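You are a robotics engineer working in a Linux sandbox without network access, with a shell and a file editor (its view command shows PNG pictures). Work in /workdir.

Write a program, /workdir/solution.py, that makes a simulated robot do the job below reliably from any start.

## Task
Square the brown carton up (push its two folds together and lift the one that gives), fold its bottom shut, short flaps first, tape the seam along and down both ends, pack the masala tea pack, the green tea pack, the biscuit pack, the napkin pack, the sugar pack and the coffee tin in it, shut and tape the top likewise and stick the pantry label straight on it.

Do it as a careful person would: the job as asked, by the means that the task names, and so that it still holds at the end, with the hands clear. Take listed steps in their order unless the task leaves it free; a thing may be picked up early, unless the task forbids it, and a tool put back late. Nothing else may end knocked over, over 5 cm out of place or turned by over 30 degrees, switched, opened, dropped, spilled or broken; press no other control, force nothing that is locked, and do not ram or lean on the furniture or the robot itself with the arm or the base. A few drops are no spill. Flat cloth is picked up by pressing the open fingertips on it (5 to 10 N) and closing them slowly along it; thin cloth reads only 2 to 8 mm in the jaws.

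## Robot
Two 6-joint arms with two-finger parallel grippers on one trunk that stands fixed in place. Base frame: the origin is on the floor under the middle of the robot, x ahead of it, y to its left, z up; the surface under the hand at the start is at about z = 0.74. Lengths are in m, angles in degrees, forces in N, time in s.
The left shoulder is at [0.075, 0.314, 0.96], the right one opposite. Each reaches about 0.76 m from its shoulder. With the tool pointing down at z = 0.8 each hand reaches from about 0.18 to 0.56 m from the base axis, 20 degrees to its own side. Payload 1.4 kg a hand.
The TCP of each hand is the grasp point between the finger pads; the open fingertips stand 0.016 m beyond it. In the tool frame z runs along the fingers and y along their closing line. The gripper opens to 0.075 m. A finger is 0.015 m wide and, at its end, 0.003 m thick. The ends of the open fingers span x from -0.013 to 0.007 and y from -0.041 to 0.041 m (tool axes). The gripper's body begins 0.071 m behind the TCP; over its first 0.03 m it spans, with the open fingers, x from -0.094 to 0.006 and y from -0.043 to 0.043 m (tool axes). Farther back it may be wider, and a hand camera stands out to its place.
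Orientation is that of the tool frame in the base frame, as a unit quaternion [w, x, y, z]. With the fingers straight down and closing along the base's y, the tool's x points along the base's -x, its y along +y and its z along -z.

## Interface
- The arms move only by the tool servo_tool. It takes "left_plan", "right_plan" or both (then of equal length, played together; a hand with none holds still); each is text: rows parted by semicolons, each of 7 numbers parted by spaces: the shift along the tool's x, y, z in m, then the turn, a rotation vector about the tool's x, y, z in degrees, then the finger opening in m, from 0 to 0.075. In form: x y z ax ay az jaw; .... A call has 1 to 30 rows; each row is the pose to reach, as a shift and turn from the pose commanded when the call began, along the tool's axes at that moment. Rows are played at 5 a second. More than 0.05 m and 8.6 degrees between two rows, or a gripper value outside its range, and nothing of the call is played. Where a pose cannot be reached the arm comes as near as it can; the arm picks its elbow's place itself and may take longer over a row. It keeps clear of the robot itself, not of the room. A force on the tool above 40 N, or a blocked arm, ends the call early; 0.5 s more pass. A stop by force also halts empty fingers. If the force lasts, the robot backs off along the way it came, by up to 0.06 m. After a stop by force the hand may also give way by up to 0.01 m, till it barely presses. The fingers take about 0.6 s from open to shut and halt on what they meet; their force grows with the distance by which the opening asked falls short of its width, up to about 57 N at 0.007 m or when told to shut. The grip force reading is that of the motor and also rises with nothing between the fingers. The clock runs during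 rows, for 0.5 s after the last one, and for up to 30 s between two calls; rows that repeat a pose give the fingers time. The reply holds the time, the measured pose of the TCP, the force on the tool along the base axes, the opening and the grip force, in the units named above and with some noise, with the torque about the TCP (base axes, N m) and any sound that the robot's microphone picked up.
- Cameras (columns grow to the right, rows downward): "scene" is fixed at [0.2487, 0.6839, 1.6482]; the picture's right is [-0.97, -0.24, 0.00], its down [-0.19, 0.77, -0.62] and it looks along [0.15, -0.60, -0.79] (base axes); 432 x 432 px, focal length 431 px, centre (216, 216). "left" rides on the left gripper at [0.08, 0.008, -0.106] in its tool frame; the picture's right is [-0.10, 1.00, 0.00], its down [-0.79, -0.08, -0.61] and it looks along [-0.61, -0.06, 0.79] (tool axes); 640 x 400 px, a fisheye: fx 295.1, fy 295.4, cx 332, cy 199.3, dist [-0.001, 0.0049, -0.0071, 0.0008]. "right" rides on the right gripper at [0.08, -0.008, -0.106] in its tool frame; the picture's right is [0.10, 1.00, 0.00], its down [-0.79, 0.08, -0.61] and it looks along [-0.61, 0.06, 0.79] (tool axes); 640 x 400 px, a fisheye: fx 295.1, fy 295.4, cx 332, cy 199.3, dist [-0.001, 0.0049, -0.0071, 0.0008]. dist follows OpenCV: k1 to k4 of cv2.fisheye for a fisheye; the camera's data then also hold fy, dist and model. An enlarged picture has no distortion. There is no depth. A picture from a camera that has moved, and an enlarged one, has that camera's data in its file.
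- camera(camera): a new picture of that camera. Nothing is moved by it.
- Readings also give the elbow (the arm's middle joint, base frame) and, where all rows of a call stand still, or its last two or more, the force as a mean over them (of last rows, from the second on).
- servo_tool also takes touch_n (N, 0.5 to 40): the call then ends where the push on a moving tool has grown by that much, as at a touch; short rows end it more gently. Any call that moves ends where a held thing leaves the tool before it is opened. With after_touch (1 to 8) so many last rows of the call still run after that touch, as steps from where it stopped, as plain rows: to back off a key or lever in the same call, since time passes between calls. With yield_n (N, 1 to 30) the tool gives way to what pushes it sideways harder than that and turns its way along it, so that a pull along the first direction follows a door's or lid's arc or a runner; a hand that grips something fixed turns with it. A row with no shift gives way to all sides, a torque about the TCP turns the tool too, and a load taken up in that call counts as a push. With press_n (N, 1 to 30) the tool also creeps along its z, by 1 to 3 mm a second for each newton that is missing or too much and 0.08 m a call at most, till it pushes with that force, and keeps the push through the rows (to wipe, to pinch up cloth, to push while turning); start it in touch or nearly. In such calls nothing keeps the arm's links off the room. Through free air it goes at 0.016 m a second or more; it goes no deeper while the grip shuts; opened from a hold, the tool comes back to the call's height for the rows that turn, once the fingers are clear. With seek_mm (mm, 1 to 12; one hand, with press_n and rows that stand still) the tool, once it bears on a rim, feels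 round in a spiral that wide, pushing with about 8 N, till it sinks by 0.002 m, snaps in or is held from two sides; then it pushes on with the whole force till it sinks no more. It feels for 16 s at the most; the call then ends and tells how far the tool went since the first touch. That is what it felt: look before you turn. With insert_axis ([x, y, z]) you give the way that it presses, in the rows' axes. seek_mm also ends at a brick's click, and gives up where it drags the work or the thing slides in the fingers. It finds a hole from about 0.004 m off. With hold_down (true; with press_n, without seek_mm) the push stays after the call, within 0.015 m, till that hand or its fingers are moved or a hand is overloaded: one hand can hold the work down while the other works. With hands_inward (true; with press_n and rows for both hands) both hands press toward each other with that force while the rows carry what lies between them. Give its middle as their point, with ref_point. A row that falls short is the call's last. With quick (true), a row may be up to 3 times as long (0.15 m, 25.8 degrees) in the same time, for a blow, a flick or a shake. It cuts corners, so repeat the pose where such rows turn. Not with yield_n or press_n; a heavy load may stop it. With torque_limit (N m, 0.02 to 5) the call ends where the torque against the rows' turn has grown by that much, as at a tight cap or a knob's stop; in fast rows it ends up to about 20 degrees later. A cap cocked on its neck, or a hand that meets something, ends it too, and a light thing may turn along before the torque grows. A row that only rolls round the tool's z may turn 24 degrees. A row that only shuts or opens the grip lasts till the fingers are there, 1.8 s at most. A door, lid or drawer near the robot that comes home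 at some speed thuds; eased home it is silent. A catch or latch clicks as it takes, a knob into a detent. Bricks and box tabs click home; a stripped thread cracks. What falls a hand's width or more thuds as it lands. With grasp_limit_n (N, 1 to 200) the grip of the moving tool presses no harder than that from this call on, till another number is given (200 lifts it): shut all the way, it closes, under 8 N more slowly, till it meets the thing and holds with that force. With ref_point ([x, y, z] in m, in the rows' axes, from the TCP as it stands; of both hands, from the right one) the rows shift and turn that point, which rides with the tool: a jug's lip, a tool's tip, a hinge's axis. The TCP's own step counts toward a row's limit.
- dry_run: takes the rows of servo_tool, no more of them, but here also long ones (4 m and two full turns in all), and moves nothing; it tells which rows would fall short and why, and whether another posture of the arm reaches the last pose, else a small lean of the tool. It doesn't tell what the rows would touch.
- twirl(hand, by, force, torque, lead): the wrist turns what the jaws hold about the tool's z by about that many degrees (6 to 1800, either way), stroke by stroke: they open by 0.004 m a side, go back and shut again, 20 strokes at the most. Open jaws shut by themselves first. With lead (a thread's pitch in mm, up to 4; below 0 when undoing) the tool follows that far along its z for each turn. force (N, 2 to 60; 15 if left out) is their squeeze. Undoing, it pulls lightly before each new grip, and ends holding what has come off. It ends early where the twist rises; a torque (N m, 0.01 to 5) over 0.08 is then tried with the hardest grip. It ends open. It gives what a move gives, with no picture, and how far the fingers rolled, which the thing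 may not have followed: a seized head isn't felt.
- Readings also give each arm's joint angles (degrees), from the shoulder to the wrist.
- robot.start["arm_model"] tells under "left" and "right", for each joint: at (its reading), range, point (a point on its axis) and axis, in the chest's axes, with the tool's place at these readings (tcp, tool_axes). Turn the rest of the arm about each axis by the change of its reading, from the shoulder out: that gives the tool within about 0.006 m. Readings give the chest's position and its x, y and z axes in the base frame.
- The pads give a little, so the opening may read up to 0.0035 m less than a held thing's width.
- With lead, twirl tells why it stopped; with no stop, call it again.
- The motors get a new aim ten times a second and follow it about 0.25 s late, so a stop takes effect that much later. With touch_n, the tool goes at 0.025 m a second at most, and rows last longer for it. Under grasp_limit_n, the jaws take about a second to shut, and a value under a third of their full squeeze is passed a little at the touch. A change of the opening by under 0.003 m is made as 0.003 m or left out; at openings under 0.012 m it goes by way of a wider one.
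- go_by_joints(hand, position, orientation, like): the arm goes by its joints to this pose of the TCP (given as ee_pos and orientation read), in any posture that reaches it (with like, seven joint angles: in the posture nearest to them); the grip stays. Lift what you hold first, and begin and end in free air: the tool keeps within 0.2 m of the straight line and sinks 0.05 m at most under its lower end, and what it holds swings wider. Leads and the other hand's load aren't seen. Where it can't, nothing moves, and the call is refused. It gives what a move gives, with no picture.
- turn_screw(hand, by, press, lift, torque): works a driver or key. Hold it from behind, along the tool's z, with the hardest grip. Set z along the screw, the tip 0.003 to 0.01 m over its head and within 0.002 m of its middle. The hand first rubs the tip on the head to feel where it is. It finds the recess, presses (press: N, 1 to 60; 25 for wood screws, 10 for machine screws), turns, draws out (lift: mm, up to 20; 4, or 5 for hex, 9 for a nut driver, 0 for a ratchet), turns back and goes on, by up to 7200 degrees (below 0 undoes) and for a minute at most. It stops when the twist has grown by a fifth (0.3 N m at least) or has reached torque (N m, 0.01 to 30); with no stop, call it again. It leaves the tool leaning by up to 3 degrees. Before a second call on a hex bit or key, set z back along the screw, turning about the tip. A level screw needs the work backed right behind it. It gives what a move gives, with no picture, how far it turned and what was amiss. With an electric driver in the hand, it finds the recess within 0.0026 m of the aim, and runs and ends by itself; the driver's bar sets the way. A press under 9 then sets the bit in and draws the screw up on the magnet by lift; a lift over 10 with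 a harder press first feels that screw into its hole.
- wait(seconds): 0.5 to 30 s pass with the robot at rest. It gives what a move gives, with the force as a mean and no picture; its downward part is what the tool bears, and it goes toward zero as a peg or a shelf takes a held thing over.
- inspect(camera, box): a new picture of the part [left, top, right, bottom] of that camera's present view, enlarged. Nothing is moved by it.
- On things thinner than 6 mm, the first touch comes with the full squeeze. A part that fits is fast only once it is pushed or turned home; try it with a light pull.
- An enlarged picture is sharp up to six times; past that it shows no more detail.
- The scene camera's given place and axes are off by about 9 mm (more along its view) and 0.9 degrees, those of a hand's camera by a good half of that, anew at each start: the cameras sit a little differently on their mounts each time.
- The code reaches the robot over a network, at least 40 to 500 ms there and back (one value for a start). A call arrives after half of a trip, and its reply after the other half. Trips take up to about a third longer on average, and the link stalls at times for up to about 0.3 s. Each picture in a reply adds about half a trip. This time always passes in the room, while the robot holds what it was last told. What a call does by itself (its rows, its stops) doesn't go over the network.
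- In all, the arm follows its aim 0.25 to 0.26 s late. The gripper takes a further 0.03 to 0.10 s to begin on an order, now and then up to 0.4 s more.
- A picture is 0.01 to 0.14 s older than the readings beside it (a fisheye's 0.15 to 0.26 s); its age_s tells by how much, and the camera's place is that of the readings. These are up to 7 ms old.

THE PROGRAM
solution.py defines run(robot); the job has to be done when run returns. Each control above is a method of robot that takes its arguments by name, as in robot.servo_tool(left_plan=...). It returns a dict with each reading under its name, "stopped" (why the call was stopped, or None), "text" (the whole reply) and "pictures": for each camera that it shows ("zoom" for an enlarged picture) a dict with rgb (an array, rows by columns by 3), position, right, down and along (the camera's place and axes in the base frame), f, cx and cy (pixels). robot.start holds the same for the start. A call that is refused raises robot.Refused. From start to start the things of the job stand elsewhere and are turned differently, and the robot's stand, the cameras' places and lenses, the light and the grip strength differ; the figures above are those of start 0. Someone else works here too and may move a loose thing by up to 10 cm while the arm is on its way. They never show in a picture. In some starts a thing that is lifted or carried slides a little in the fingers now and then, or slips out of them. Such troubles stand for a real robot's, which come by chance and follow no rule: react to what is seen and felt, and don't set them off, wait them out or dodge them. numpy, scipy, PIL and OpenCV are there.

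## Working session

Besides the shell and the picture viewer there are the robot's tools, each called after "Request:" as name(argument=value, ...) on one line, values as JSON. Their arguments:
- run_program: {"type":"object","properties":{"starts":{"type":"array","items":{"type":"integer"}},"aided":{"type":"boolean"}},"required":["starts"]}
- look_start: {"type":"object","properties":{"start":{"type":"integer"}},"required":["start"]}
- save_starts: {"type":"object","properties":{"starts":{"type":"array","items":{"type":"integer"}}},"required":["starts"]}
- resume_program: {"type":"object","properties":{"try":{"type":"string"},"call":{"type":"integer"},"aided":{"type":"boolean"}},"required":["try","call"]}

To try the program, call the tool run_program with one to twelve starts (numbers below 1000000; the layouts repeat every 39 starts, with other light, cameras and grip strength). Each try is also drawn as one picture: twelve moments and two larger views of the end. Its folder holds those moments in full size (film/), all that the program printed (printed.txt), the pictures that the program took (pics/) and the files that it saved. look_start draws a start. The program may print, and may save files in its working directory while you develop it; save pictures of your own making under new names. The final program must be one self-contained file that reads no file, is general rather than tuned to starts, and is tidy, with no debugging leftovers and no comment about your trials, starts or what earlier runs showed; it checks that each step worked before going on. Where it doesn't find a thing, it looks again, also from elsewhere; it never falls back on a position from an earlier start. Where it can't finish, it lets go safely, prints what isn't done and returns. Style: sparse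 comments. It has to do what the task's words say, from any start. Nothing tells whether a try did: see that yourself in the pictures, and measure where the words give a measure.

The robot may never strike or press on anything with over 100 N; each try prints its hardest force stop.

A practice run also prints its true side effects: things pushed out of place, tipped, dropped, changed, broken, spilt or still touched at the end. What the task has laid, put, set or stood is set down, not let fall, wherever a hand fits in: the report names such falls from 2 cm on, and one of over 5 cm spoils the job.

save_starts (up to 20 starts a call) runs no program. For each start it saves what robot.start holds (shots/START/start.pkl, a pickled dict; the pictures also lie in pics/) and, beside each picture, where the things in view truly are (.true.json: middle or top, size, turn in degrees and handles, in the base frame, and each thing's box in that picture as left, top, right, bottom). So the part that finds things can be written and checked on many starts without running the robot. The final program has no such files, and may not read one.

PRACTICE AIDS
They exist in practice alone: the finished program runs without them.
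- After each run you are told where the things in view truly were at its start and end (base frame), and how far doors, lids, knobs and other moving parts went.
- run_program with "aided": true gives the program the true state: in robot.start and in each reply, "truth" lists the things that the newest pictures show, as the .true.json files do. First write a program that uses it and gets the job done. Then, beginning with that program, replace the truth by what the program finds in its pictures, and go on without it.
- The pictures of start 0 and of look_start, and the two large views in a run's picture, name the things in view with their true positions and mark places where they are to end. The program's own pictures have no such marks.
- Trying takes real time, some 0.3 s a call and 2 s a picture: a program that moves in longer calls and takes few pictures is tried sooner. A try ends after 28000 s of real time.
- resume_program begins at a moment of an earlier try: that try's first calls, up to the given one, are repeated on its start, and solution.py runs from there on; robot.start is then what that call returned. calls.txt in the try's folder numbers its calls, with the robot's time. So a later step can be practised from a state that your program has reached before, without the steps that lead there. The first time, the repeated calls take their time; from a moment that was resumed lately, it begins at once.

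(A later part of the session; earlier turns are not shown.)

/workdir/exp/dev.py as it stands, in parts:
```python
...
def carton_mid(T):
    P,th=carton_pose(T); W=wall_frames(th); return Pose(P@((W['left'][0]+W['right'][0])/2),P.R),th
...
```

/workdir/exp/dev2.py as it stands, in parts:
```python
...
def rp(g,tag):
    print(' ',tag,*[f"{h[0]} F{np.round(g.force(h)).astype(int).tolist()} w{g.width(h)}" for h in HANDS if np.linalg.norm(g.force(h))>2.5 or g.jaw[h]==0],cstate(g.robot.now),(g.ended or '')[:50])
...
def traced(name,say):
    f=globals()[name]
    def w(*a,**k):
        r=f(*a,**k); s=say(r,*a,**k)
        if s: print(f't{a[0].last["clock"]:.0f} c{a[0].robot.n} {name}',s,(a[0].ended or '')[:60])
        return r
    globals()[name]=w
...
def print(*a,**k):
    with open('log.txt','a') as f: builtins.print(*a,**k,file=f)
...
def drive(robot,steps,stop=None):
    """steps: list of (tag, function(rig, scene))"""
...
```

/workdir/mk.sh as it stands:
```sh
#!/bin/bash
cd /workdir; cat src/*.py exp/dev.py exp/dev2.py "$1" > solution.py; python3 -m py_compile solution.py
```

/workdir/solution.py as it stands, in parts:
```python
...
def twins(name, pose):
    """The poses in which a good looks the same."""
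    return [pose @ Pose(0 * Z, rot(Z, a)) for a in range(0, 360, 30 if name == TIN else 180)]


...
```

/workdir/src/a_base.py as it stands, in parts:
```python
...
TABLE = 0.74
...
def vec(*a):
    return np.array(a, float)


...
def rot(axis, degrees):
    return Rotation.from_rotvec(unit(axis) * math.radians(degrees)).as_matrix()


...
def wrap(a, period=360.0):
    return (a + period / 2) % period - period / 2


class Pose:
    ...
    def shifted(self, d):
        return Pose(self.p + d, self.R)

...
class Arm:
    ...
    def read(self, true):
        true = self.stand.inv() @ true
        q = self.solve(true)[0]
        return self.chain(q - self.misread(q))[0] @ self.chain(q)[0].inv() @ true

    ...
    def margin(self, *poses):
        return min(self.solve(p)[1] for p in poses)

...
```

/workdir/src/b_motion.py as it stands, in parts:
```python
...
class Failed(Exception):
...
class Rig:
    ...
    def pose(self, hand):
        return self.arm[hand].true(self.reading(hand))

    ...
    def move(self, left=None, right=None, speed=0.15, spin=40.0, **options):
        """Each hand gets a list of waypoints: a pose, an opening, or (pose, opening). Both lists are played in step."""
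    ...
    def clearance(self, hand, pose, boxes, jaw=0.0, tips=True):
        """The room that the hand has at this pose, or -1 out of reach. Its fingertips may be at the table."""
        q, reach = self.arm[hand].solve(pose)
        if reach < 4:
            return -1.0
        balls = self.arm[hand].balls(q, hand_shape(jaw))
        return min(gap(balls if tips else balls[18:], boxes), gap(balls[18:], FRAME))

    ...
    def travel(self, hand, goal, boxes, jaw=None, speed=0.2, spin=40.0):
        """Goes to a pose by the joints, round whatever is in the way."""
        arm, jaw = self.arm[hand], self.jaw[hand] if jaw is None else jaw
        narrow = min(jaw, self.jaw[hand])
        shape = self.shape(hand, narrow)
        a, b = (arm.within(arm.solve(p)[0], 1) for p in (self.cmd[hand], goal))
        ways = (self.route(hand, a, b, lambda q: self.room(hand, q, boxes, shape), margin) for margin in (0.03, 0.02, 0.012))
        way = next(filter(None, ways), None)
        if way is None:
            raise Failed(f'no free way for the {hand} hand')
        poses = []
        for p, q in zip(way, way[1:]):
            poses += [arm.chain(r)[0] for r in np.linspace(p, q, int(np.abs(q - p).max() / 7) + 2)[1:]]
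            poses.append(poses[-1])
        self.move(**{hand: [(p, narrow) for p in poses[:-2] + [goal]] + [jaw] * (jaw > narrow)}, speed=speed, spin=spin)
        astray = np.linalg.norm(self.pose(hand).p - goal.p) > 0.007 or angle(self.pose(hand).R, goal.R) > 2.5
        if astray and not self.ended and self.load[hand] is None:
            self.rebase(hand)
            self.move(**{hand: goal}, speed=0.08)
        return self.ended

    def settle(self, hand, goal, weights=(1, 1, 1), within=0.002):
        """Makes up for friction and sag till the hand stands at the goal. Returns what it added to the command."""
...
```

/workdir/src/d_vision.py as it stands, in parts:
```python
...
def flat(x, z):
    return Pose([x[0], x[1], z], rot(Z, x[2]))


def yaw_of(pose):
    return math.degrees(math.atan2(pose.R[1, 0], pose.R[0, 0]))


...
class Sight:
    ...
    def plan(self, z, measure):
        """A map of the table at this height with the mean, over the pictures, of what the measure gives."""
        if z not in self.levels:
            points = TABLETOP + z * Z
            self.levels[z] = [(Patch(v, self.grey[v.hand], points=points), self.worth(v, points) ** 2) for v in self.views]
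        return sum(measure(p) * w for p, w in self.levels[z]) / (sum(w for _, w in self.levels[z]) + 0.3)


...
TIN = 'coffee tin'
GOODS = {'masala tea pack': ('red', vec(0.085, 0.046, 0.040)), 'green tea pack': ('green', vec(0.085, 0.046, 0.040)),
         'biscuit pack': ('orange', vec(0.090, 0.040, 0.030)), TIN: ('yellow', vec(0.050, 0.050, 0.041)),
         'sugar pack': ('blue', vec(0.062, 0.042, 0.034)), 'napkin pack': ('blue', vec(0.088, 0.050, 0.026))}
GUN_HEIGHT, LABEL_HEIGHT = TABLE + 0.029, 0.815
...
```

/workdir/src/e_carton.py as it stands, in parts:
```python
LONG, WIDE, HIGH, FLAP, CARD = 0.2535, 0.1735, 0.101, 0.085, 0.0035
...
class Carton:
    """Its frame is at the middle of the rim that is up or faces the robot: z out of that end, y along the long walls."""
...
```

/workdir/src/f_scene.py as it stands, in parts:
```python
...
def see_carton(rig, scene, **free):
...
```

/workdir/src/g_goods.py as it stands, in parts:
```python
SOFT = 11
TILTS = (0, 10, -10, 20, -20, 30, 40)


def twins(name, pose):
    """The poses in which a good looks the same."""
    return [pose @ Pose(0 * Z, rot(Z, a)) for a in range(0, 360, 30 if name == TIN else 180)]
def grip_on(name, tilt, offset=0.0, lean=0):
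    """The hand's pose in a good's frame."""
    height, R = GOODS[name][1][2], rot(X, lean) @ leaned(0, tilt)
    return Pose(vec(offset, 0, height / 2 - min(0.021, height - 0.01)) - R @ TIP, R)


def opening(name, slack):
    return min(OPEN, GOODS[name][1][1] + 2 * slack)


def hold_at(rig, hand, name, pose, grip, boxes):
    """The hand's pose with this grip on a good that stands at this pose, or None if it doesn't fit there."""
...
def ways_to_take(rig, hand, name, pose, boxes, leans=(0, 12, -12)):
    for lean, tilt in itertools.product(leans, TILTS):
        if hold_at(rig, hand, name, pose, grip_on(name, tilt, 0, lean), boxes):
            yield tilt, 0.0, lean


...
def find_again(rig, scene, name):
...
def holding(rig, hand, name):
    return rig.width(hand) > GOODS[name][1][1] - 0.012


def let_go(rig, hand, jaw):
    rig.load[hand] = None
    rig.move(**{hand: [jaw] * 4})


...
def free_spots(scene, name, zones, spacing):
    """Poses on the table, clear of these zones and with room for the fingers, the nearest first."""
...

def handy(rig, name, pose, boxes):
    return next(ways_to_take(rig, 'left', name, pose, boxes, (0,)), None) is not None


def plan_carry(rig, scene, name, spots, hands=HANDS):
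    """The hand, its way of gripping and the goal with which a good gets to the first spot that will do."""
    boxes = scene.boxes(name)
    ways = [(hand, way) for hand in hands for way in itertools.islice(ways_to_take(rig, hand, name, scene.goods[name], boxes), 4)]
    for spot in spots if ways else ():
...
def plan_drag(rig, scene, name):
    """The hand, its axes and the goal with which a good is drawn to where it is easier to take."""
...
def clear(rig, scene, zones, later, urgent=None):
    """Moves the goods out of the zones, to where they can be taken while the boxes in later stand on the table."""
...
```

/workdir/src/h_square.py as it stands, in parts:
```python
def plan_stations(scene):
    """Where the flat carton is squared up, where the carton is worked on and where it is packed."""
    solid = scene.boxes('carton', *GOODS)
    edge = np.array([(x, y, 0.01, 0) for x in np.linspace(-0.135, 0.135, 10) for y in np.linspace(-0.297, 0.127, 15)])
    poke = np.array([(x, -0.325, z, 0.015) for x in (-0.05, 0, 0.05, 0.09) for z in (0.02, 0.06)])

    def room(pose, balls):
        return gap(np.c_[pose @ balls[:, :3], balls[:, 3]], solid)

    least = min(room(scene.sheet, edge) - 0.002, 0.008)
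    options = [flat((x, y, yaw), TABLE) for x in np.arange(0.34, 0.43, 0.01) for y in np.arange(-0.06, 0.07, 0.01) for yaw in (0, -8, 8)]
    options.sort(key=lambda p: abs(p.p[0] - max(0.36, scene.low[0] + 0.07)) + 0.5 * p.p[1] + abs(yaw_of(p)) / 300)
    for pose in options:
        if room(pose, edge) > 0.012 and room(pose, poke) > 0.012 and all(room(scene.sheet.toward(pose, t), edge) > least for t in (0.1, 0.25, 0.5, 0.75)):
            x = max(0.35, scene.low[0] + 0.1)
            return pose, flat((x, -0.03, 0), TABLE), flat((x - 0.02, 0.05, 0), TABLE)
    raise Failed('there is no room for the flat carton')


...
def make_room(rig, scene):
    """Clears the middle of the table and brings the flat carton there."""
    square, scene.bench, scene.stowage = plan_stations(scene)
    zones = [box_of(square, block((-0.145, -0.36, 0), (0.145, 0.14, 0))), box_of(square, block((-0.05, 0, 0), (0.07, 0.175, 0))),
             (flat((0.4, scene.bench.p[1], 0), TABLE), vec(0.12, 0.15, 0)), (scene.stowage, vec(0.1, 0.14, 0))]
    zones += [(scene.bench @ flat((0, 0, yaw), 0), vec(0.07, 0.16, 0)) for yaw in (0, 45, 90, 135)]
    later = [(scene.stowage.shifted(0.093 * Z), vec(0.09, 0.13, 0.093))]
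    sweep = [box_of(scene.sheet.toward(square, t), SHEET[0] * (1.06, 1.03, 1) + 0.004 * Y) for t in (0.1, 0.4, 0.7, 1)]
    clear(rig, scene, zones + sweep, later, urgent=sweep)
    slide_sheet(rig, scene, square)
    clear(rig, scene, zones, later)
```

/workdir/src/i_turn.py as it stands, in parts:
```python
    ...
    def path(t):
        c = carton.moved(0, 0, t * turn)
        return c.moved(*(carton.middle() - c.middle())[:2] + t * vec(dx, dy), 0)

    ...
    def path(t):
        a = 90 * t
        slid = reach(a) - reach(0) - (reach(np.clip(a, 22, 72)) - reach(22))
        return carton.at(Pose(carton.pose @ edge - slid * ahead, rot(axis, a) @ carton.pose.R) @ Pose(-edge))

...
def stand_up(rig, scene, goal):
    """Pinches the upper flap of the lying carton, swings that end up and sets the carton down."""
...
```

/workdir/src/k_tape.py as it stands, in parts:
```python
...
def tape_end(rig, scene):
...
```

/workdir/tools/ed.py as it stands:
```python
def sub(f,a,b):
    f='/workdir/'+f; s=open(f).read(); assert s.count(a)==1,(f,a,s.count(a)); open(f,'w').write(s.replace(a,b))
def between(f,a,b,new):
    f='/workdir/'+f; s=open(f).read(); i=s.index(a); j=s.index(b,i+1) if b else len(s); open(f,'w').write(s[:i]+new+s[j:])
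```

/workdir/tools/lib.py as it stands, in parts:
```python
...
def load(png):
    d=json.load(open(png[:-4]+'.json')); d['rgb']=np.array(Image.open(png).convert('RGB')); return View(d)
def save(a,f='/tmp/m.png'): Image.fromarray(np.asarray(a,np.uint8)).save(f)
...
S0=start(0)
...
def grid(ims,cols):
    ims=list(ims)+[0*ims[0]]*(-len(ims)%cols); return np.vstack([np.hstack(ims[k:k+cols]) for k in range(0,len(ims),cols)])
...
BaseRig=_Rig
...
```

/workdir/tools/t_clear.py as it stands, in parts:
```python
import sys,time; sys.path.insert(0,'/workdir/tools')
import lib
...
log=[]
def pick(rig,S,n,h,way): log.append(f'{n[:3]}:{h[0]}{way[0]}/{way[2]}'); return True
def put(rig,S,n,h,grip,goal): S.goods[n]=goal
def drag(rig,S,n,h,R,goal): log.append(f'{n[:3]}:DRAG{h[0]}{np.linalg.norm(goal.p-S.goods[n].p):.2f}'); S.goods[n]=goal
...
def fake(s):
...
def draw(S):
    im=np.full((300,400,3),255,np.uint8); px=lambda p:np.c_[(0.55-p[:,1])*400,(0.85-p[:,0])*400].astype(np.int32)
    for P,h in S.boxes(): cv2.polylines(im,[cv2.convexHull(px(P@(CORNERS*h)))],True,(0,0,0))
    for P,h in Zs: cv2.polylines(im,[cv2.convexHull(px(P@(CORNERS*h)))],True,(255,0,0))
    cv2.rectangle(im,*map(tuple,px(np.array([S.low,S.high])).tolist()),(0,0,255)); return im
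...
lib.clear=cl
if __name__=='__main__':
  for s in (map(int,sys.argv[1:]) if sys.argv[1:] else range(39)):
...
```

```bash
cd /workdir && cat > src/l_pack.py <<'E'


FLOOR = 0.008
SLOTS = {'masala tea pack': (0.03, -0.074, None), 'green tea pack': (-0.03, -0.074, None),
         'biscuit pack': (0.029, 0.02, None), 'napkin pack': (-0.029, 0.02, None),
         'sugar pack': (0.029, 0.003, 'biscuit pack'), TIN: (-0.029, 0.003, 'napkin pack')}


def slot_of(carton, name):
    """Where a good goes. The left end stays free, for the flap to be folded in."""
    x, y, under = SLOTS[name]
    height = FLOOR + GOODS[name][1][2] / 2 + (GOODS[under][1][2] if under else 0)
    return carton.pose @ Pose(vec(x, y, height - carton.depth), rot(Z, -90))


def stow(rig, scene, name, grip):
    """Takes a good down the middle of the carton and sets it in its slot. False if it slipped out on the way."""
    x, y, under = SLOTS[name]
    carton, slot = scene.carton, slot_of(scene.carton, name)
    across, along, _ = carton.pose.R.T
    at = slot @ Pose(0 * Z, rot(X, -100 * x)) @ grip
    over = at.shifted((0.018 if under else 0.048) * Z)
    entry = (slot @ grip).shifted(-x * across + 0.012 * (y < 0) * along)
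    entry.p[2] = carton.pose.p[2] + 0.05
    rig.travel('left', entry, scene.boxes(name), speed=0.12, spin=30)
    if not holding(rig, 'left', name):
        return False
    rig.move(left=[over.shifted(-0.005 * np.sign(x) * across + 0.012 * Z), over], speed=0.08)
    trim = rig.settle('left', over); rp(rig,f'over {trim.round(3)} {good_in(rig,scene,name)}')
    rig.move(left=at.shifted(trim + 0.003 * Z), speed=0.05)
    trim = rig.settle('left', at.shifted(0.003 * Z), (1, 1, 0.5)); rp(rig,f'low {trim.round(3)} {(rig.pose("left").p-at.p).round(3)} {good_in(rig,scene,name)}')
    slide = -0.013 * along * (y > 0 and not under)
    rig.move(left=[at.shifted(trim + 0.002 * Z + 1.3 * slide), at.shifted(trim - 0.003 * Z + slide)], speed=0.04); rp(rig,f'set {(rig.pose("left").p-at.p).round(3)} {good_in(rig,scene,name)}')
    held = holding(rig, 'left', name)
    let_go(rig, 'left', opening(name, 0.004))
    rig.move(left=[over.shifted(trim + slide + 0.012 * Z), entry], speed=0.08)
    scene.goods[name] = slot.shifted(slide)
    return held


def restage(rig, scene, name):
    """Moves a good to where the left hand can take it in the way that its slot asks for."""
    boxes = scene.boxes(name)
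    spots = (s for spacing in (0.03, 0.016) for s in free_spots(scene, name, [(scene.carton.pose, vec(0.11, 0.15, 0))], spacing)
             if packing_way(rig, name, s, boxes))
    if plan := plan_carry(rig, scene, name, spots, ['left']):
        if grip := pick(rig, scene, name, *plan[:2]):
            put(rig, scene, name, plan[0], grip, plan[2])
    elif plan := plan_drag(rig, scene, name):
        drag(rig, scene, name, *plan)
    return plan is not None


def pack(rig, scene):
    for name in SLOTS:
        for _ in range(8):
            way = packing_way(rig, name, scene.goods[name], scene.boxes(name))
            if way is None:
                if not restage(rig, scene, name):
                    raise Failed(f'the {name} is out of reach')
            elif grip := pick(rig, scene, name, 'left', way):
                if stow(rig, scene, name, grip):
                    break
                rig.load['left'] = None
                find_again(rig, scene, name)
        else:
            raise Failed(f'the {name} could not be packed')
E
python - <<'E'
import sys; sys.path.insert(0,'/workdir/tools')
from ed import *
sub('src/g_goods.py',"TILTS = (0, 10, -10, 20, -20, 30, 40)\n","""TILTS = (0, 10, -10, 20, -20, 30, 40)
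AT_END, IN_MIDDLE = ((25, -0.023), (30, -0.016), (21, -0.025), (35, -0.016)), ((-4, 0.012), (0, 0.02), (-8, 0.004), (-16, -0.012), (5, 0.026))
PACKING = {'masala tea pack': AT_END, 'green tea pack': AT_END, 'biscuit pack': IN_MIDDLE, 'napkin pack': IN_MIDDLE,
           'sugar pack': ((0, 0.005), (-8, 0), (8, 0.012), (-14, -0.005)), TIN: ((-3, 0), (-9, 0), (3, 0.002))}
""")
sub('src/g_goods.py',"""def handy(rig, name, pose, boxes):
    return next(ways_to_take(rig, 'left', name, pose, boxes, (0,)), None) is not None
""","""def handy(rig, name, pose, boxes):
    return next(ways_to_take(rig, 'left', name, pose, boxes, (0,)), None) is not None


def packing_way(rig, name, pose, boxes):
    \"\"\"A grip on a good that stands here with which the left hand also fits into the carton.\"\"\"
    return next(((*way, 0) for way in PACKING[name] if hold_at(rig, 'left', name, pose, grip_on(name, *way), boxes)), None)
""")
E
cat > tools/t_pack.py <<'E'
import sys; sys.path.insert(0,'/workdir/tools')
from t_clear import *
import t_clear
def stow(rig,S,n,grip): S.goods[n]=lib.slot_of(S.carton,n); log.append('>'); return True
lib.stow=stow
def one(s):
    S=fake(s); log.clear(); t0=time.time()
    try:
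        make_room(g,S); log.append('||'); S.sheet=None; S.carton=Carton(S.stowage.shifted(.103*Z),shut=True); lib.pack(g,S)
    except Failed as e: log.append('FAIL '+str(e))
    k=log.index('||') if '||' in log else 0
    return f'{s} {time.time()-t0:.0f}s n={k} '+' '.join(log[k:k+22]).replace(' >','>')+(log[-1] if len(log)>k+22 else ''),(draw(S) if 'FAIL' in log[-1] else None)
if __name__=='__main__':
    import multiprocessing as mp
    with mp.Pool(2) as p: R=p.map(one,list(map(int,sys.argv[1:])) or range(39),1)
    for r,_ in R: print(r)
    bad=[i for _,i in R if i is not None]
    if bad: save(grid(bad,3))
E
grep -n "lib\.\|^import\|^from" tools/t_clear.py | head; time python tools/t_pack.py
```

```text
1:import sys,time; sys.path.insert(0,'/workdir/tools')
2:import lib
3:from lib import *
11:lib.pick,lib.put,lib.drag,lib.slide_sheet=pick,put,drag,slide_sheet
26:bad=[]; Zs=[]; _c=lib.clear
28:lib.clear=cl
0 0s n=3 || mas:DRAGl0.03 mas:l-20/0 mas:l25/0> gre:l25/0> bis:l30/0 bis:l-8/0> nap:l-4/0> sug:l30/0 sug:l-14/0> cof:l-3/0>
1 0s n=6 || mas:l-20/0 mas:l25/0> gre:l25/0> bis:l-16/0> nap:l-4/0> sug:l10/0 sug:l-8/0> cof:l-3/0>
2 0s n=4 || mas:l25/0> gre:l0/0 gre:l25/0> bis:l5/0> nap:l-16/0> sug:l-8/0> cof:l-3/0>
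3 1s n=4 || mas:l25/0> gre:l0/0 gre:l25/0> bis:l-4/0> nap:l-4/0> FAIL the sugar pack is out of reach
4 0s n=6 || mas:DRAGl0.03 mas:l-20/0 mas:l25/0> gre:l25/0> bis:DRAGl0.18 bis:l-4/0> nap:l0/0 nap:l-4/0> sug:l-14/0> cof:l-3/0>
5 0s n=4 || mas:l-20/-12 mas:l25/0> gre:l-20/0 gre:l25/0> bis:l-4/0> nap:l-4/0> sug:l20/0 sug:l0/0> cof:l-3/0>
6 0s n=3 || mas:l20/0 mas:l25/0> gre:l25/0> bis:l-4/0> nap:l-4/0> sug:l30/12 sug:l-14/0> cof:l-3/0>
7 1s n=3 || mas:l-20/0 mas:l25/0> gre:l25/0> bis:l20/0 bis:l-4/0> FAIL the napkin pack is out of reach
8 0s n=5 || mas:l0/0 mas:l25/0> gre:l25/0> bis:l-4/0> nap:l0/0> sug:l-20/0 sug:l-14/0> cof:l40/0 cof:l-3/0>
9 1s n=4 || mas:l25/0> gre:l25/0> bis:l-4/0> nap:l-16/0> FAIL the sugar pack is out of reach
10 0s n=2 || mas:l25/0> gre:l25/0> bis:l10/0 bis:l-4/0> nap:l40/0 nap:l-16/0> sug:l0/0> cof:l-3/0>
11 0s n=3 || mas:l-10/0 mas:l25/0> gre:l25/0> bis:l-4/0> nap:l-4/0> sug:l20/0 sug:l-8/0> cof:l30/0 cof:l-9/0>
12 1s n=4 || mas:l25/0> gre:l25/0> FAIL the biscuit pack is out of reach
13 0s n=4 || mas:DRAGl0.14 mas:l25/0> gre:l25/0> bis:l-4/0> nap:l-4/0> sug:l30/0 sug:l-8/0> cof:l20/0 cof:l-9/0>
14 1s n=3 || mas:l25/0> gre:l-20/0 gre:l25/0> FAIL the biscuit pack is out of reach
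15 0s n=2 || mas:l25/0> gre:l25/0> bis:l-16/0> nap:l-4/0> sug:l20/0 sug:l-14/0> cof:l-3/0>
16 0s n=6 || mas:l20/0 mas:l21/0> gre:l25/0> bis:l-4/0> nap:DRAGl0.03 nap:l-4/0> sug:l-20/12 sug:l-14/0> cof:l30/0 cof:l-9/0>
17 1s n=5 || mas:l-20/0 mas:l25/0> gre:l25/0> bis:l40/0 bis:l-16/0> nap:DRAGl0.03 FAIL the napkin pack is out of reach
18 1s n=4 || mas:l-20/0 mas:l25/0> gre:l25/0> bis:l-4/0> FAIL the napkin pack is out of reach
19 0s n=0 bis:l-10/0 [sheet [ 0.36 -0.06] 0] sug:l0/0 FAIL no room could be made for the carton
20 0s n=4 || mas:l0/0 mas:l25/0> gre:l10/0 gre:l25/0> bis:l20/0 bis:l0/0> nap:l-4/0> sug:l20/0 sug:l-8/0> cof:l-9/0>
21 0s n=6 || mas:l25/0> gre:l25/0> bis:l40/0 bis:l-4/0> nap:l-4/0> sug:l30/0 sug:l-8/0> cof:l30/0 cof:l-9/0>
22 0s n=1 || mas:l-10/0 mas:l25/0> gre:l25/0> bis:l-4/0> nap:l10/0 nap:l-4/0> sug:l0/0> cof:l-3/0>
23 0s n=4 || mas:DRAGl0.03 mas:l25/0> gre:l25/0> bis:l-20/12 bis:l-16/0> nap:l-4/0> sug:l-8/0> cof:l40/0 cof:l-9/0>
24 0s n=6 || mas:l25/0> gre:l25/0> FAIL the biscuit pack is out of reach
25 0s n=9 || mas:l0/0 mas:l25/0> FAIL the green tea pack is out of reach
26 0s n=6 || mas:l-10/0 mas:l25/0> gre:l25/0> bis:l-4/0> nap:l-4/0> sug:l0/0> cof:l40/0 cof:l-3/0>
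27 1s n=5 || mas:l-10/0 mas:l25/0> FAIL the green tea pack is out of reach
28 0s n=3 || FAIL the masala tea pack is out of reach
29 0s n=6 || mas:l25/0> gre:DRAGl0.03 gre:DRAGl0.03 FAIL the green tea pack is out of reach
30 0s n=9 || mas:l30/0 mas:l25/0> gre:DRAGl0.03 gre:DRAGl0.03 gre:DRAGl0.03 gre:DRAGl0.03 gre:DRAGl0.03 gre:DRAGl0.03 gre:DRAGl0.03 gre:DRAGl0.03 FAIL the green tea pack could not be packed
31 1s n=3 || mas:l25/0> FAIL the green tea pack is out of reach
32 0s n=5 || mas:l25/0> gre:l25/0> bis:l40/0 bis:l-4/0> nap:l-8/0> sug:l0/0> cof:l40/0 cof:l-3/0>
33 0s n=2 || mas:l-20/-12 mas:l25/0> gre:l-10/0 gre:l25/0> bis:l20/0 bis:l-4/0> nap:l-4/0> sug:l8/0> cof:l30/0 cof:l-9/0>
34 0s n=5 || mas:l25/0> gre:l25/0> bis:l-4/0> nap:l-4/0> sug:l-20/0 sug:l0/0> cof:l-9/0>
35 0s n=4 || mas:l-20/0 mas:l25/0> gre:l20/0 gre:l25/0> bis:l-4/0> nap:l-16/0> sug:l0/0> cof:l20/0 cof:l-9/0>
36 0s n=6 || mas:DRAGl0.03 mas:DRAGl0.03 mas:DRAGl0.03 mas:DRAGl0.03 mas:DRAGl0.03 mas:DRAGl0.03 mas:DRAGl0.03 mas:DRAGl0.03 FAIL the masala tea pack could not be packed
37 0s n=7 || mas:l25/0> gre:DRAGl0.03 gre:l-20/0 gre:l25/0> bis:l-4/0> nap:l-4/0> sug:l20/0 sug:l0/0> cof:l30/0 cof:l-9/0>
38 1s n=7 || FAIL the masala tea pack is out of reach
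real	0m10.315s
user	0m19.150s
sys	0m0.472s
```

View /tmp/m.png

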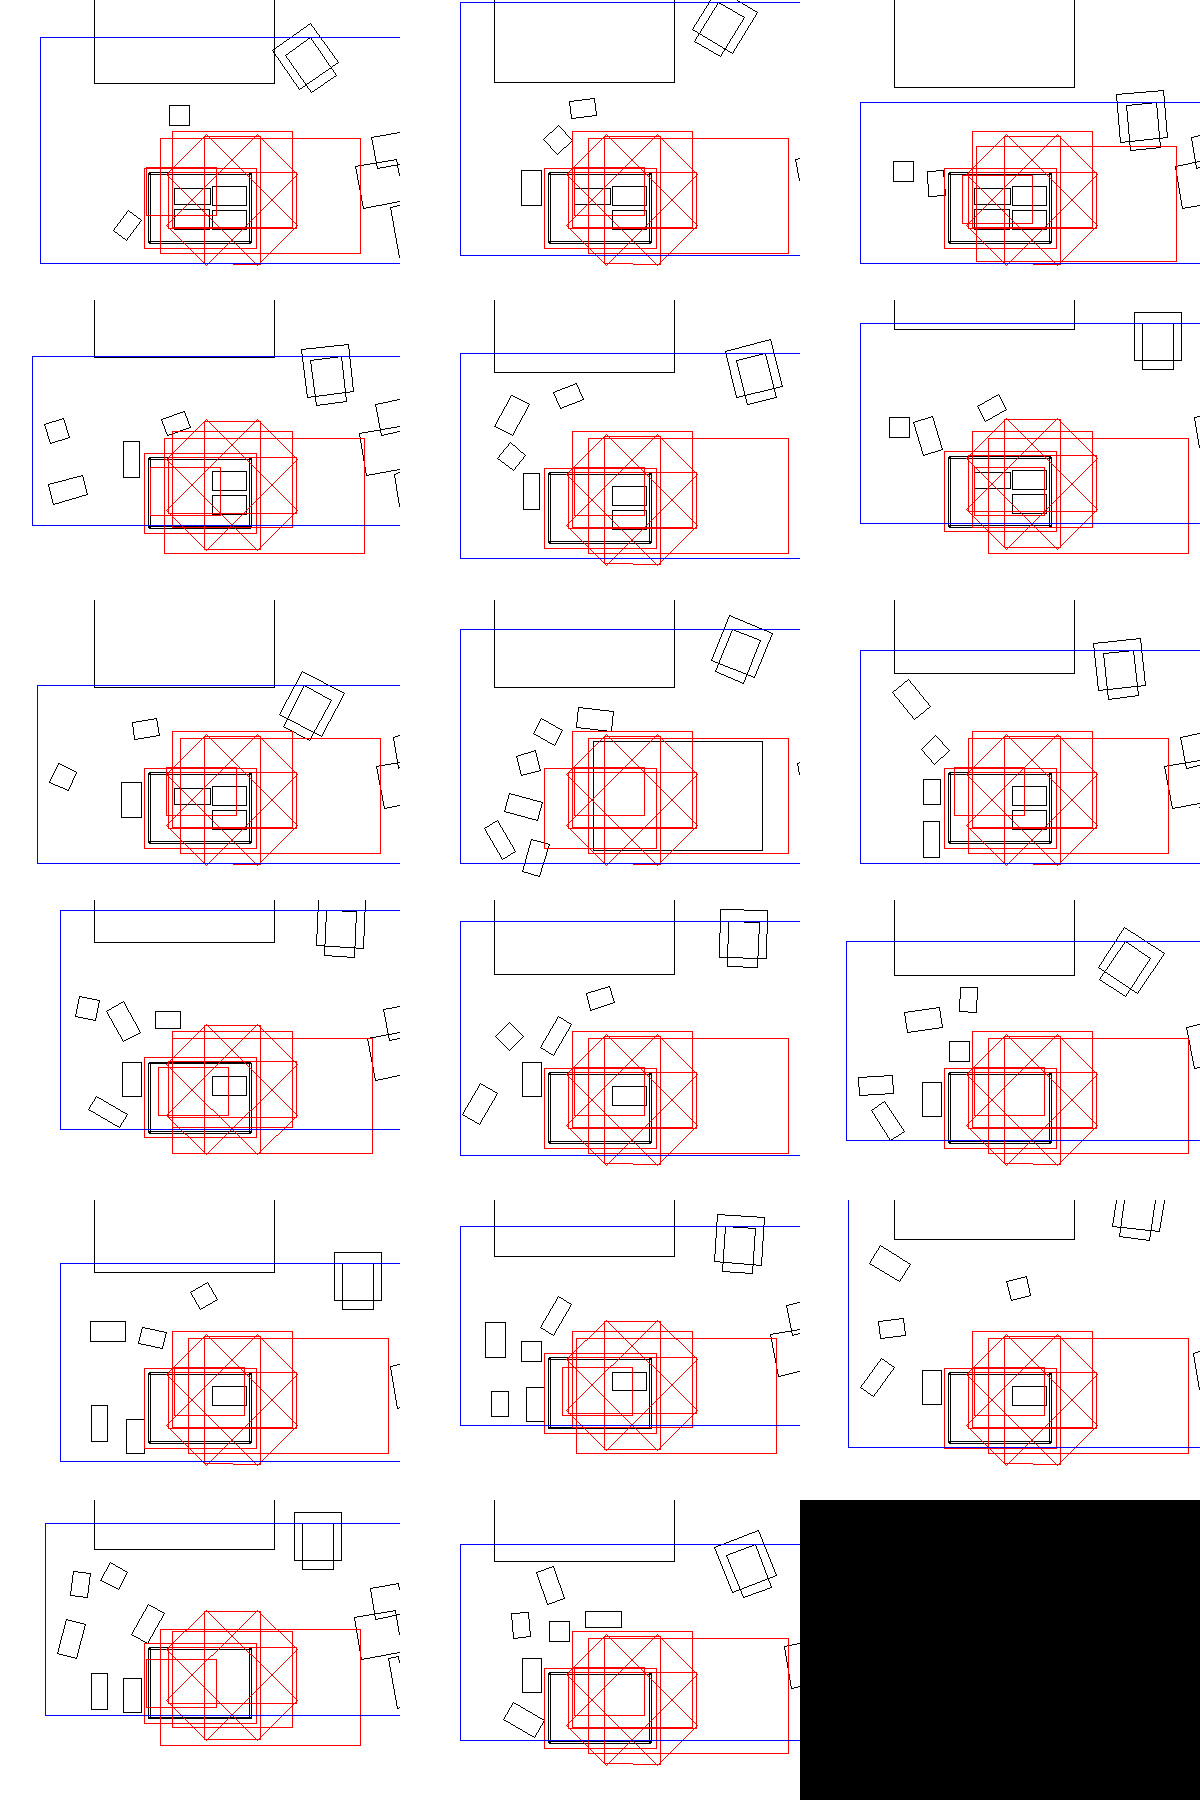

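```bash
cd /workdir && cat > /tmp/p1.py <<'E'
exec(open('/workdir/tools/lib.py').read())
class Rb: start=S0
g=BaseRig(Rb); A=g.arm['left']
for cx,cy,yaw in ((.33,.05,0),(.33,.02,0),(.33,0,0),(.33,-.02,0),(.31,0,0),(.31,-.02,0),(.31,-.04,0),(.36,.02,0),(.33,-.02,15)):
  C=Carton(Pose([cx,cy,TABLE+.103],rot(Z,yaw)),shut=True); o=[]
  for n in ('masala tea pack','biscuit pack','sugar pack',TIN):
    r=[]
    for w in PACKING[n][:4]:
        x,y,under=SLOTS[n]; slot=slot_of(C,n); grip=grip_on(n,*w); at=slot@grip
        e=at.shifted(-x*C.pose.R[:,0]+.012*(y<0)*Y); e.p[2]=C.pose.p[2]+.05
        top=e.shifted(0*Z); top.p[:2]=C.pose.p[:2]+.04*Y; top.p[2]=.975
        r.append(f'{A.margin(at,at.shifted(.05*Z),e):.0f}/{A.margin(top):.0f}')
    o.append(n[:3]+' '+' '.join(r))
  print(cx,cy,yaw,' | '.join(o))
E
python /tmp/p1.py
```

```text
Traceback (most recent call last):
  File "/tmp/p1.py", line 11, in <module>
    top=e.shifted(0*Z); top.p[:2]=C.pose.p[:2]+.04*Y; top.p[2]=.975
                                  ~~~~~~~~~~~~^~~~~~
ValueError: operands could not be broadcast together with shapes (2,) (3,) 
```

```bash
cd /workdir && sed -i 's/+.04\*Y;/+(0,.04);/' /tmp/p1.py && python /tmp/p1.py
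```

```text
0.33 0.05 0 mas 47/28 52/31 43/25 58/35 | bis 21/6 25/9 18/3 13/-4 | sug 24/9 17/3 32/15 11/-2 | cof 22/7 16/2 27/12
0.33 0.02 0 mas 47/29 52/33 42/25 58/37 | bis 18/3 22/7 15/-0 8/-8 | sug 21/7 13/-0 29/14 7/-6 | cof 19/4 12/-1 25/10
0.33 0 0 mas 46/29 52/34 41/25 58/38 | bis 16/1 19/5 12/-3 5/-13 | sug 19/5 10/-3 28/13 2/-10 | cof 16/2 8/-4 23/8
0.33 -0.02 0 mas 45/29 51/34 40/25 58/39 | bis 12/-2 16/3 8/-7 1/-20 | sug 16/3 6/-7 26/12 -3/-16 | cof 13/-1 4/-9 20/6
0.31 0 0 mas 48/30 54/35 43/27 60/40 | bis 17/3 21/7 14/-1 7/-10 | sug 21/7 12/-1 30/15 5/-8 | cof 18/4 11/-2 25/10
0.31 -0.02 0 mas 47/31 53/36 42/27 60/41 | bis 15/0 19/5 11/-5 3/-15 | sug 18/5 8/-5 28/13 0/-12 | cof 15/1 7/-6 23/8
0.31 -0.04 0 mas 46/31 52/36 40/26 59/42 | bis 11/-3 15/2 7/-9 -2/-26 | sug 15/2 4/-9 25/12 -6/-20 | cof 12/-2 2/-11 20/6
0.36 0.02 0 mas 43/26 49/30 39/23 55/34 | bis 15/0 18/4 12/-4 5/-13 | sug 18/4 9/-4 26/12 3/-11 | cof 15/1 8/-5 22/7
0.33 -0.02 15 mas 49/34 56/41 43/29 64/47 | bis 10/-5 15/1 6/-12 -4/-30 | sug 15/1 2/-12 26/13 -10/-28 | cof 11/-3 -0/-13 20/6
```

```bash
cd /workdir && python - <<'E'
import sys; sys.path.insert(0,'/workdir/tools')
from ed import *
sub('src/h_square.py',"flat((x - 0.02, 0.05, 0), TABLE)","flat((x - 0.02, 0, 0), TABLE)")
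sub('src/h_square.py',"(scene.stowage, vec(0.1, 0.14, 0))]","(scene.stowage, vec(0.1, 0.175, 0))]")
E
python tools/t_pack.py | grep -v "xx" | awk '{n=gsub(/>/,">"); if (/FAIL/) print; else printf "%s:%s,%d ", $1,$3,NF-10}'
```

```text
0:n=3,3 1:n=6,1 2:n=4,1 3:n=4,1 4:n=6,2 5:n=3,1 6:n=3,2 7:n=2,1 8:n=4,2 9:n=4,0 10:n=2,2 11:n=3,3 12:n=4,2 13:n=4,3 14:n=3,3 15:n=2,1 16:n=6,2 17:n=5,3 18:n=3,1 19 0s n=3 || mas:l25/0> FAIL the green tea pack is out of reach
20:n=3,2 21:n=6,2 22:n=1,2 23:n=3,2 24:n=5,1 25:n=9,1 26:n=6,0 27:n=4,2 28:n=2,1 29:n=5,1 30:n=8,2 31:n=3,2 32:n=4,1 33:n=2,3 34:n=5,0 35:n=4,2 36:n=6,2 37:n=7,2 38:n=7,0 
```

```bash
cd /workdir && cat > /tmp/p2.py <<'E'
import sys; sys.path.insert(0,'/workdir/tools')
from t_pack import *
S=fake(19); print({n[:3]:(p.p[:2].round(3).tolist(),round(yaw_of(p))) for n,p in S.goods.items()},S.low)
make_room(g,S); print(log); S.sheet=None; S.carton=Carton(S.stowage.shifted(.103*Z),shut=True)
print({n[:3]:(p.p[:2].round(3).tolist(),round(yaw_of(p))) for n,p in S.goods.items()})
n='green tea pack'
print(list(ways_to_take(g,'left',n,S.goods[n],S.boxes(n))), list(ways_to_take(g,'left',n,S.goods[n],S.fixed)))
E
python /tmp/p2.py
```

```text
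{'mas': ([0.332, 0.241], -105), 'gre': ([0.205, 0.211], -16), 'bis': ([0.291, 0.079], 152), 'cof': ([0.442, 0.229], 106), 'sug': ([0.462, 0.149], 17), 'nap': ([0.551, 0.063], -97)} [ 0.19  -0.576]
['bis:l-10/0', '[sheet [ 0.36 -0.06] 0]', 'sug:l0/0']
{'mas': ([0.332, 0.241], -105), 'gre': ([0.205, 0.211], -16), 'bis': ([0.25, 0.3], 30), 'cof': ([0.442, 0.229], 106), 'sug': ([0.5, 0.16], 0), 'nap': ([0.551, 0.063], -97)}
[] []
```

```bash
cd /workdir && cat >> /tmp/p2.py <<'E'
for tilt in (-40,-30,-20,-10,0,10,20,30):
    o=[]
    for tw in twins(n,S.goods[n]):
        at=tw@grip_on(n,tilt); o.append([(round(g.arm['left'].margin(at.shifted(u*Z))),round(1000*g.clearance('left',at.shifted(u*Z),S.fixed,.062))) for u in (0,.06)])
    print(tilt,o)
E
python /tmp/p2.py | tail -8
```

```text
-40 [[(27, 10), (17, 51)], [(-39, -1000), (-9, -1000)]]
-30 [[(37, 25), (25, 45)], [(-17, -1000), (-15, -1000)]]
-20 [[(46, 3), (33, 39)], [(-28, -1000), (-28, -1000)]]
-10 [[(36, -9), (40, 19)], [(-36, -1000), (-36, -1000)]]
0 [[(26, -22), (32, -4)], [(-42, -1000), (-42, -1000)]]
10 [[(17, -39), (24, -13)], [(-46, -1000), (-46, -1000)]]
20 [[(7, -34), (16, -19)], [(-49, -1000), (-49, -1000)]]
30 [[(-2, -1000), (8, -24)], [(-52, -1000), (-52, -1000)]]
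```

```bash
cd /workdir && sed -i 's/^TILTS = (0, 10, -10, 20, -20, 30, 40)/TILTS = (0, 10, -10, 20, -20, 30, -30, 40)/' src/g_goods.py && python tools/t_pack.py | grep FAIL; cat >> exp/dev2.py <<'E'
def good_in(g,S,n):
    t=g.robot.now.get(n)
    if not t: return 'unseen'
    try: M=carton_mid(g.robot.T)[0]; p=S.carton.pose.R.T@(np.array(t['centre'])-M.p)
    except Exception: return 'nocarton'
    return f"in{np.round(1000*p[:2]).astype(int).tolist()} h{1000*(t['centre'][2]-GOODS[n][1][2]/2-TABLE-FLOOR):.0f} yaw{wrap(t['yaw']+90-S.carton.yaw(),180):.0f} tilt{t.get('tilt','')}"
traced('stow',lambda r,g,S,n,grip: f"{n[:3]} {r} "+' | '.join(f'{m[:3]} {good_in(g,S,m)}' for m in list(SLOTS)[:list(SLOTS).index(n)+1]))
E
cat > exp/e44.py <<'E'
def up(g,S):
    print(stand_up(g,S,S.bench)); see_carton(g,S,skews=(0,))
def strip(g,S):
    S.carton.skew=0.0; tape_end(g,S)
def packing(g,S):
    C=S.carton; S.carton=Carton(Pose([*C.pose.p[:2],TABLE+HIGH+.002],C.pose.R),shut=True); see_carton(g,S); print(g.robot.now['sugar pack'] if 'sugar pack' in g.robot.now else ''); pack(g,S)
def run(robot):
    drive(robot,[('room',make_room),('square',square_up),('stands',up),('flaps',fold_flaps),('strip1',strip),('half',half_turn),('strip2',strip),('upright',turn_upright),('packed',packing)])
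E
./mk.sh exp/e44.py; cat runs/086_start22/marks.txt | cut -c1-40; cat tools/log.sh
```

```text
upright 503 1095.2 0.2373 0.1703 1.0854 
#!/bin/bash
# log.sh [run] [pattern] : logs of the last (or given) run
r=${1:-$(ls /workdir/runs | tail -1 | cut -c1-3)}
for d in /workdir/runs/${r}*; do echo "== $(basename $d)"; grep -E "${2:-.}" $d/log.txt | tail -${3:-60} | cut -c1-${4:-210}; done
```

Request:
resume_program(try="086_start22", call=503, aided=true)

```text
start 22: the program ran to its end; ended at 1126 s after 18 calls; force stops 0; side effects: none; picture: runs/087_start22/film.png
truly, at the start (base frame, m): masala tea pack middle [0.262, 0.278, 0.76], turned 20.0 degrees; brown carton inside top [0.37, 0.083, 0.828], turned -118.0 degrees; green tea pack middle [0.305, 0.399, 0.76], turned -102.0 degrees; biscuit pack middle [0.47, 0.269, 0.755], turned 77.0 degrees; napkin pack middle [0.578, 0.314, 0.753], turned 2.0 degrees; sugar pack middle [0.415, 0.375, 0.757], turned -99.0 degrees; coffee tin middle [0.554, 0.389, 0.76], turned 28.0 degrees; pantry label middle [0.66, -0.217, 0.815], turned -95.0 degrees; brown carton back bottom flap middle [0.248, -0.045, 0.752], turned to 0.0 degrees (shut 90.0, open 0.0); brown carton back wall middle [0.331, -0.088, 0.752], turned to 178.0 degrees (shut 90.0, open 0.0); brown carton front bottom flap middle [0.327, 0.106, 0.742], turned to 0.0 degrees (shut 90.0, open 0.0); brown carton left bottom flap middle [0.349, 0.139, 0.749], turned to 0.0 degrees (shut 90.0, open 0.0); brown carton back top flap middle [0.414, -0.132, 0.752], turned to 0.0 degrees (shut 90.0, open 0.0); brown carton left wall middle [0.429, 0.097, 0.749], turned to 2.0 degrees (shut 90.0, open 0.0); brown carton front top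 flap middle [0.493, 0.018, 0.742], turned to 0.0 degrees (shut 90.0, open 0.0); brown carton left top flap middle [0.508, 0.056, 0.749], turned to 0.0 degrees (shut 90.0, open 0.0)
truly, at the end (base frame, m): brown carton middle [0.265, 0.054, 0.792], turned 86.0 degrees; masala tea pack middle [0.262, 0.282, 0.76], turned 90.0 degrees; green tea pack middle [0.305, 0.399, 0.76], turned -102.0 degrees; biscuit pack middle [0.47, 0.269, 0.755], turned 77.0 degrees; napkin pack middle [0.578, 0.314, 0.753], turned 2.0 degrees; sugar pack middle [0.415, 0.375, 0.757], turned -99.0 degrees; coffee tin middle [0.554, 0.389, 0.76], turned 28.0 degrees; pantry label middle [0.66, -0.217, 0.815], turned -95.0 degrees; brown carton right wall middle [0.361, 0.176, 0.792], turned to 88.4 degrees (shut 90.0, open 0.0); brown carton right top flap middle [0.361, 0.176, 0.882], turned to 0.0 degrees (shut 90.0, open 0.0); brown carton right bottom flap middle [0.359, 0.132, 0.746], turned to 89.9 degrees (shut 90.0, open 0.0); brown carton front top flap middle [0.266, 0.053, 0.886], turned to 1.1 degrees (shut 90.0, open 0.0); brown carton back bottom flap middle [0.395, 0.048, 0.742], turned to 90.0 degrees (shut 90.0, open 0.0); red tape gun middle [0.456, -0.424, 0.769], turned 38.0 degrees; brown carton back wall middle [0.438, 0.045, 0.792], turned to 91.6 degrees (shut 90.0, open 0.0); brown carton back top flap middle [0.439, 0.045, 0.886], turned to -0.7 degrees (shut 90.0, open 0.0)
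truly, parts that move: brown carton back bottom flap turns from 90 (shut) to 0 (open) degrees: 0 at the start, 0 to 90.1 on the way, 90 at the end; brown carton back wall turns from 90 (shut) to 0 (open) degrees: 178 at the start, 91.6 to 178 on the way, 91.6 at the end; brown carton front bottom flap turns from 90 (shut) to 0 (open) degrees: 0 at the start, 0 to 90.3 on the way, 90.2 at the end; brown carton left bottom flap turns from 90 (shut) to 0 (open) degrees: 0 at the start, 0 to 90 on the way, 89.9 at the end; brown carton back top flap turns from 90 (shut) to 0 (open) degrees: 0 at the start, -7.9 to 0.4 on the way, -0.7 at the end; brown carton left wall turns from 90 (shut) to 0 (open) degrees: 2 at the start, 2 to 88.4 on the way, 88.4 at the end; brown carton front top flap turns from 90 (shut) to 0 (open) degrees: 0 at the start, 0 to 1.1 on the way, 1.1 at the end; brown carton left top flap turns from 90 (shut) to 0 (open) degrees: 0 at the start, 0 to 0.8 on the way, 0.7 at the end
FAILED packed TypeError("can't multiply sequence by non-int of type 'numpy.bool'")
```

```bash
cd /workdir && python - <<'E'
import sys; sys.path.insert(0,'/workdir/tools')
from ed import *
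E
tools/log.sh; grep -n "numpy.bool\|\* (" src/g_goods.py | head -5
```

```text
== 087_start22
resume (np.float64(0.00010000000000001674), '086_start22', 'upright')
t1097 c507 see_carton q0.90 at [0.341, 0.047, 0.792] yaw -3.7 err [-11, -2, 1] 0.6 skew 0.0/1.6 [0, 0, 0, 0] rb=90 
{'name': 'sugar pack', 'centre': [0.415, 0.375, 0.757], 'size': [0.062, 0.042, 0.034], 'yaw': -99.0, 'tilt': 0, 'foot_top_z': [0.74, 0.774]}
t1107 c510 see_good mas True err [-15, -1] -0.4 
t1116 c515 pick mas left (-10, 0.0, 0) True w 0.0451 inhand [-18, -3, 12] believed [-3, 0, 14] 
t1126 c521 put mas True [0.25, 0.28, 0.76] err [-12, -2] 0.0 
[('w', 'r=f(*a,**k); s=say(r,*a,**k)'), ('pick', 'rig.travel(hand, at.shifted(0.06 * Z), scene.boxes(), jaw=OP'), ('travel', 'self.move(**{hand: [(p, narrow) for p in poses[:-2] + [goal]')] TypeError("can't mul
80:            grip = Pose(grip.p * (1, 0, 1), grip_on(name, way[0]).R) if not way[2] else grip_on(name, *way[:2])
83:                rig.load[hand] = np.c_[grip.inv() @ (CORNERS * (size / 2 - 0.006)), np.full(8, 0.006)]
167:    outline = np.c_[CORNERS * (size / 2 - 0.012) * (1, 1, 0), np.full(8, 0.012)]
168:    outline = np.vstack([outline[::2], outline[::2] * (0, 1, 1, 1)])
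181:                options.append((max(reach, 0.47) + 0.15 * far + 0.02 * (hand == 'right') + max(0.03 - room(goal), 0), hand, goal))
```

```bash
cd /workdir && python - <<'E'
import sys; sys.path.insert(0,'/workdir/tools')
from ed import *
sub('src/b_motion.py',"+ [jaw] * (jaw > narrow)}","+ [jaw] * int(jaw > narrow)}")
sub('src/l_pack.py',"entry = (slot @ grip).shifted(-x * across + 0.012 * (y < 0) * along)","entry = (slot @ grip).shifted(-x * across + 0.012 * (y < 0) * along)")
E
./mk.sh exp/e44.py
```

```text
(no output)
```

Request:
resume_program(try="086_start22", call=503, aided=true)

```text
start 22: the program ran to its end; ended at 1391 s after 136 calls; force stops 0; side effects: none; picture: runs/088_start22/film.png
truly, at the start (base frame, m): masala tea pack middle [0.262, 0.278, 0.76], turned 20.0 degrees; brown carton inside top [0.37, 0.083, 0.828], turned -118.0 degrees; green tea pack middle [0.305, 0.399, 0.76], turned -102.0 degrees; biscuit pack middle [0.47, 0.269, 0.755], turned 77.0 degrees; napkin pack middle [0.578, 0.314, 0.753], turned 2.0 degrees; sugar pack middle [0.415, 0.375, 0.757], turned -99.0 degrees; coffee tin middle [0.554, 0.389, 0.76], turned 28.0 degrees; pantry label middle [0.66, -0.217, 0.815], turned -95.0 degrees; brown carton back bottom flap middle [0.248, -0.045, 0.752], turned to 0.0 degrees (shut 90.0, open 0.0); brown carton back wall middle [0.331, -0.088, 0.752], turned to 178.0 degrees (shut 90.0, open 0.0); brown carton front bottom flap middle [0.327, 0.106, 0.742], turned to 0.0 degrees (shut 90.0, open 0.0); brown carton left bottom flap middle [0.349, 0.139, 0.749], turned to 0.0 degrees (shut 90.0, open 0.0); brown carton back top flap middle [0.414, -0.132, 0.752], turned to 0.0 degrees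 (shut 90.0, open 0.0); brown carton left wall middle [0.429, 0.097, 0.749], turned to 2.0 degrees (shut 90.0, open 0.0); brown carton front top flap middle [0.493, 0.018, 0.742], turned to 0.0 degrees (shut 90.0, open 0.0); brown carton left top flap middle [0.508, 0.056, 0.749], turned to 0.0 degrees (shut 90.0, open 0.0)
truly, at the end (base frame, m): brown carton middle [0.267, 0.047, 0.792], turned 85.0 degrees; masala tea pack middle [0.376, -0.042, 0.767], turned 89.0 degrees; green tea pack middle [0.318, -0.029, 0.767], turned 84.0 degrees; coffee tin middle [0.329, 0.051, 0.792], turned -154.0 degrees; pantry label middle [0.66, -0.217, 0.815], turned -95.0 degrees; brown carton back top flap middle [0.441, 0.036, 0.886], turned to -1.1 degrees (shut 90.0, open 0.0); brown carton front top flap middle [0.266, 0.047, 0.886], turned to -1.4 degrees (shut 90.0, open 0.0); brown carton right top flap middle [0.365, 0.168, 0.882], turned to 0.0 degrees (shut 90.0, open 0.0); brown carton back wall middle [0.44, 0.036, 0.792], turned to 91.6 degrees (shut 90.0, open 0.0); brown carton left top flap middle [0.342, -0.086, 0.882], turned to -1.4 degrees (shut 90.0, open 0.0); brown carton right wall middle [0.365, 0.168, 0.792], turned to 88.4 degrees (shut 90.0, open 0.0); brown carton left wall middle [0.342, -0.085, 0.792], turned to 88.4 degrees (shut 90.0, open 0.0); brown carton left bottom flap middle [0.345, -0.042, 0.746], turned to 89.8 degrees (shut 90.0, open 0.0); red tape gun middle [0.456, -0.424, 0.769], turned 38.0 degrees; leaflet middle [0.772, 0.154, 0.873], turned -90.0 degrees; label feeder middle [0.686, -0.219, 0.777], turned -95.0 degrees
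truly, parts that move: brown carton back bottom flap turns from 90 (shut) to 0 (open) degrees: 0 at the start, 0 to 90 on the way, 90 at the end; brown carton back wall turns from 90 (shut) to 0 (open) degrees: 178 at the start, 91.6 to 178 on the way, 91.6 at the end; brown carton front bottom flap turns from 90 (shut) to 0 (open) degrees: 0 at the start, 0 to 90.2 on the way, 90.1 at the end; brown carton left bottom flap turns from 90 (shut) to 0 (open) degrees: 0 at the start, 0 to 89.9 on the way, 89.8 at the end; brown carton back top flap turns from 90 (shut) to 0 (open) degrees: 0 at the start, -1.1 to 5.8 on the way, -1.1 at the end; brown carton left wall turns from 90 (shut) to 0 (open) degrees: 2 at the start, 2 to 88.4 on the way, 88.4 at the end; brown carton front top flap turns from 90 (shut) to 0 (open) degrees: 0 at the start, -1.7 to 1.1 on the way, -1.4 at the end; brown carton left top flap turns from 90 (shut) to 0 (open) degrees: 0 at the start, -1.4 to 0.7 on the way, -1.4 at the end
ok packed
```

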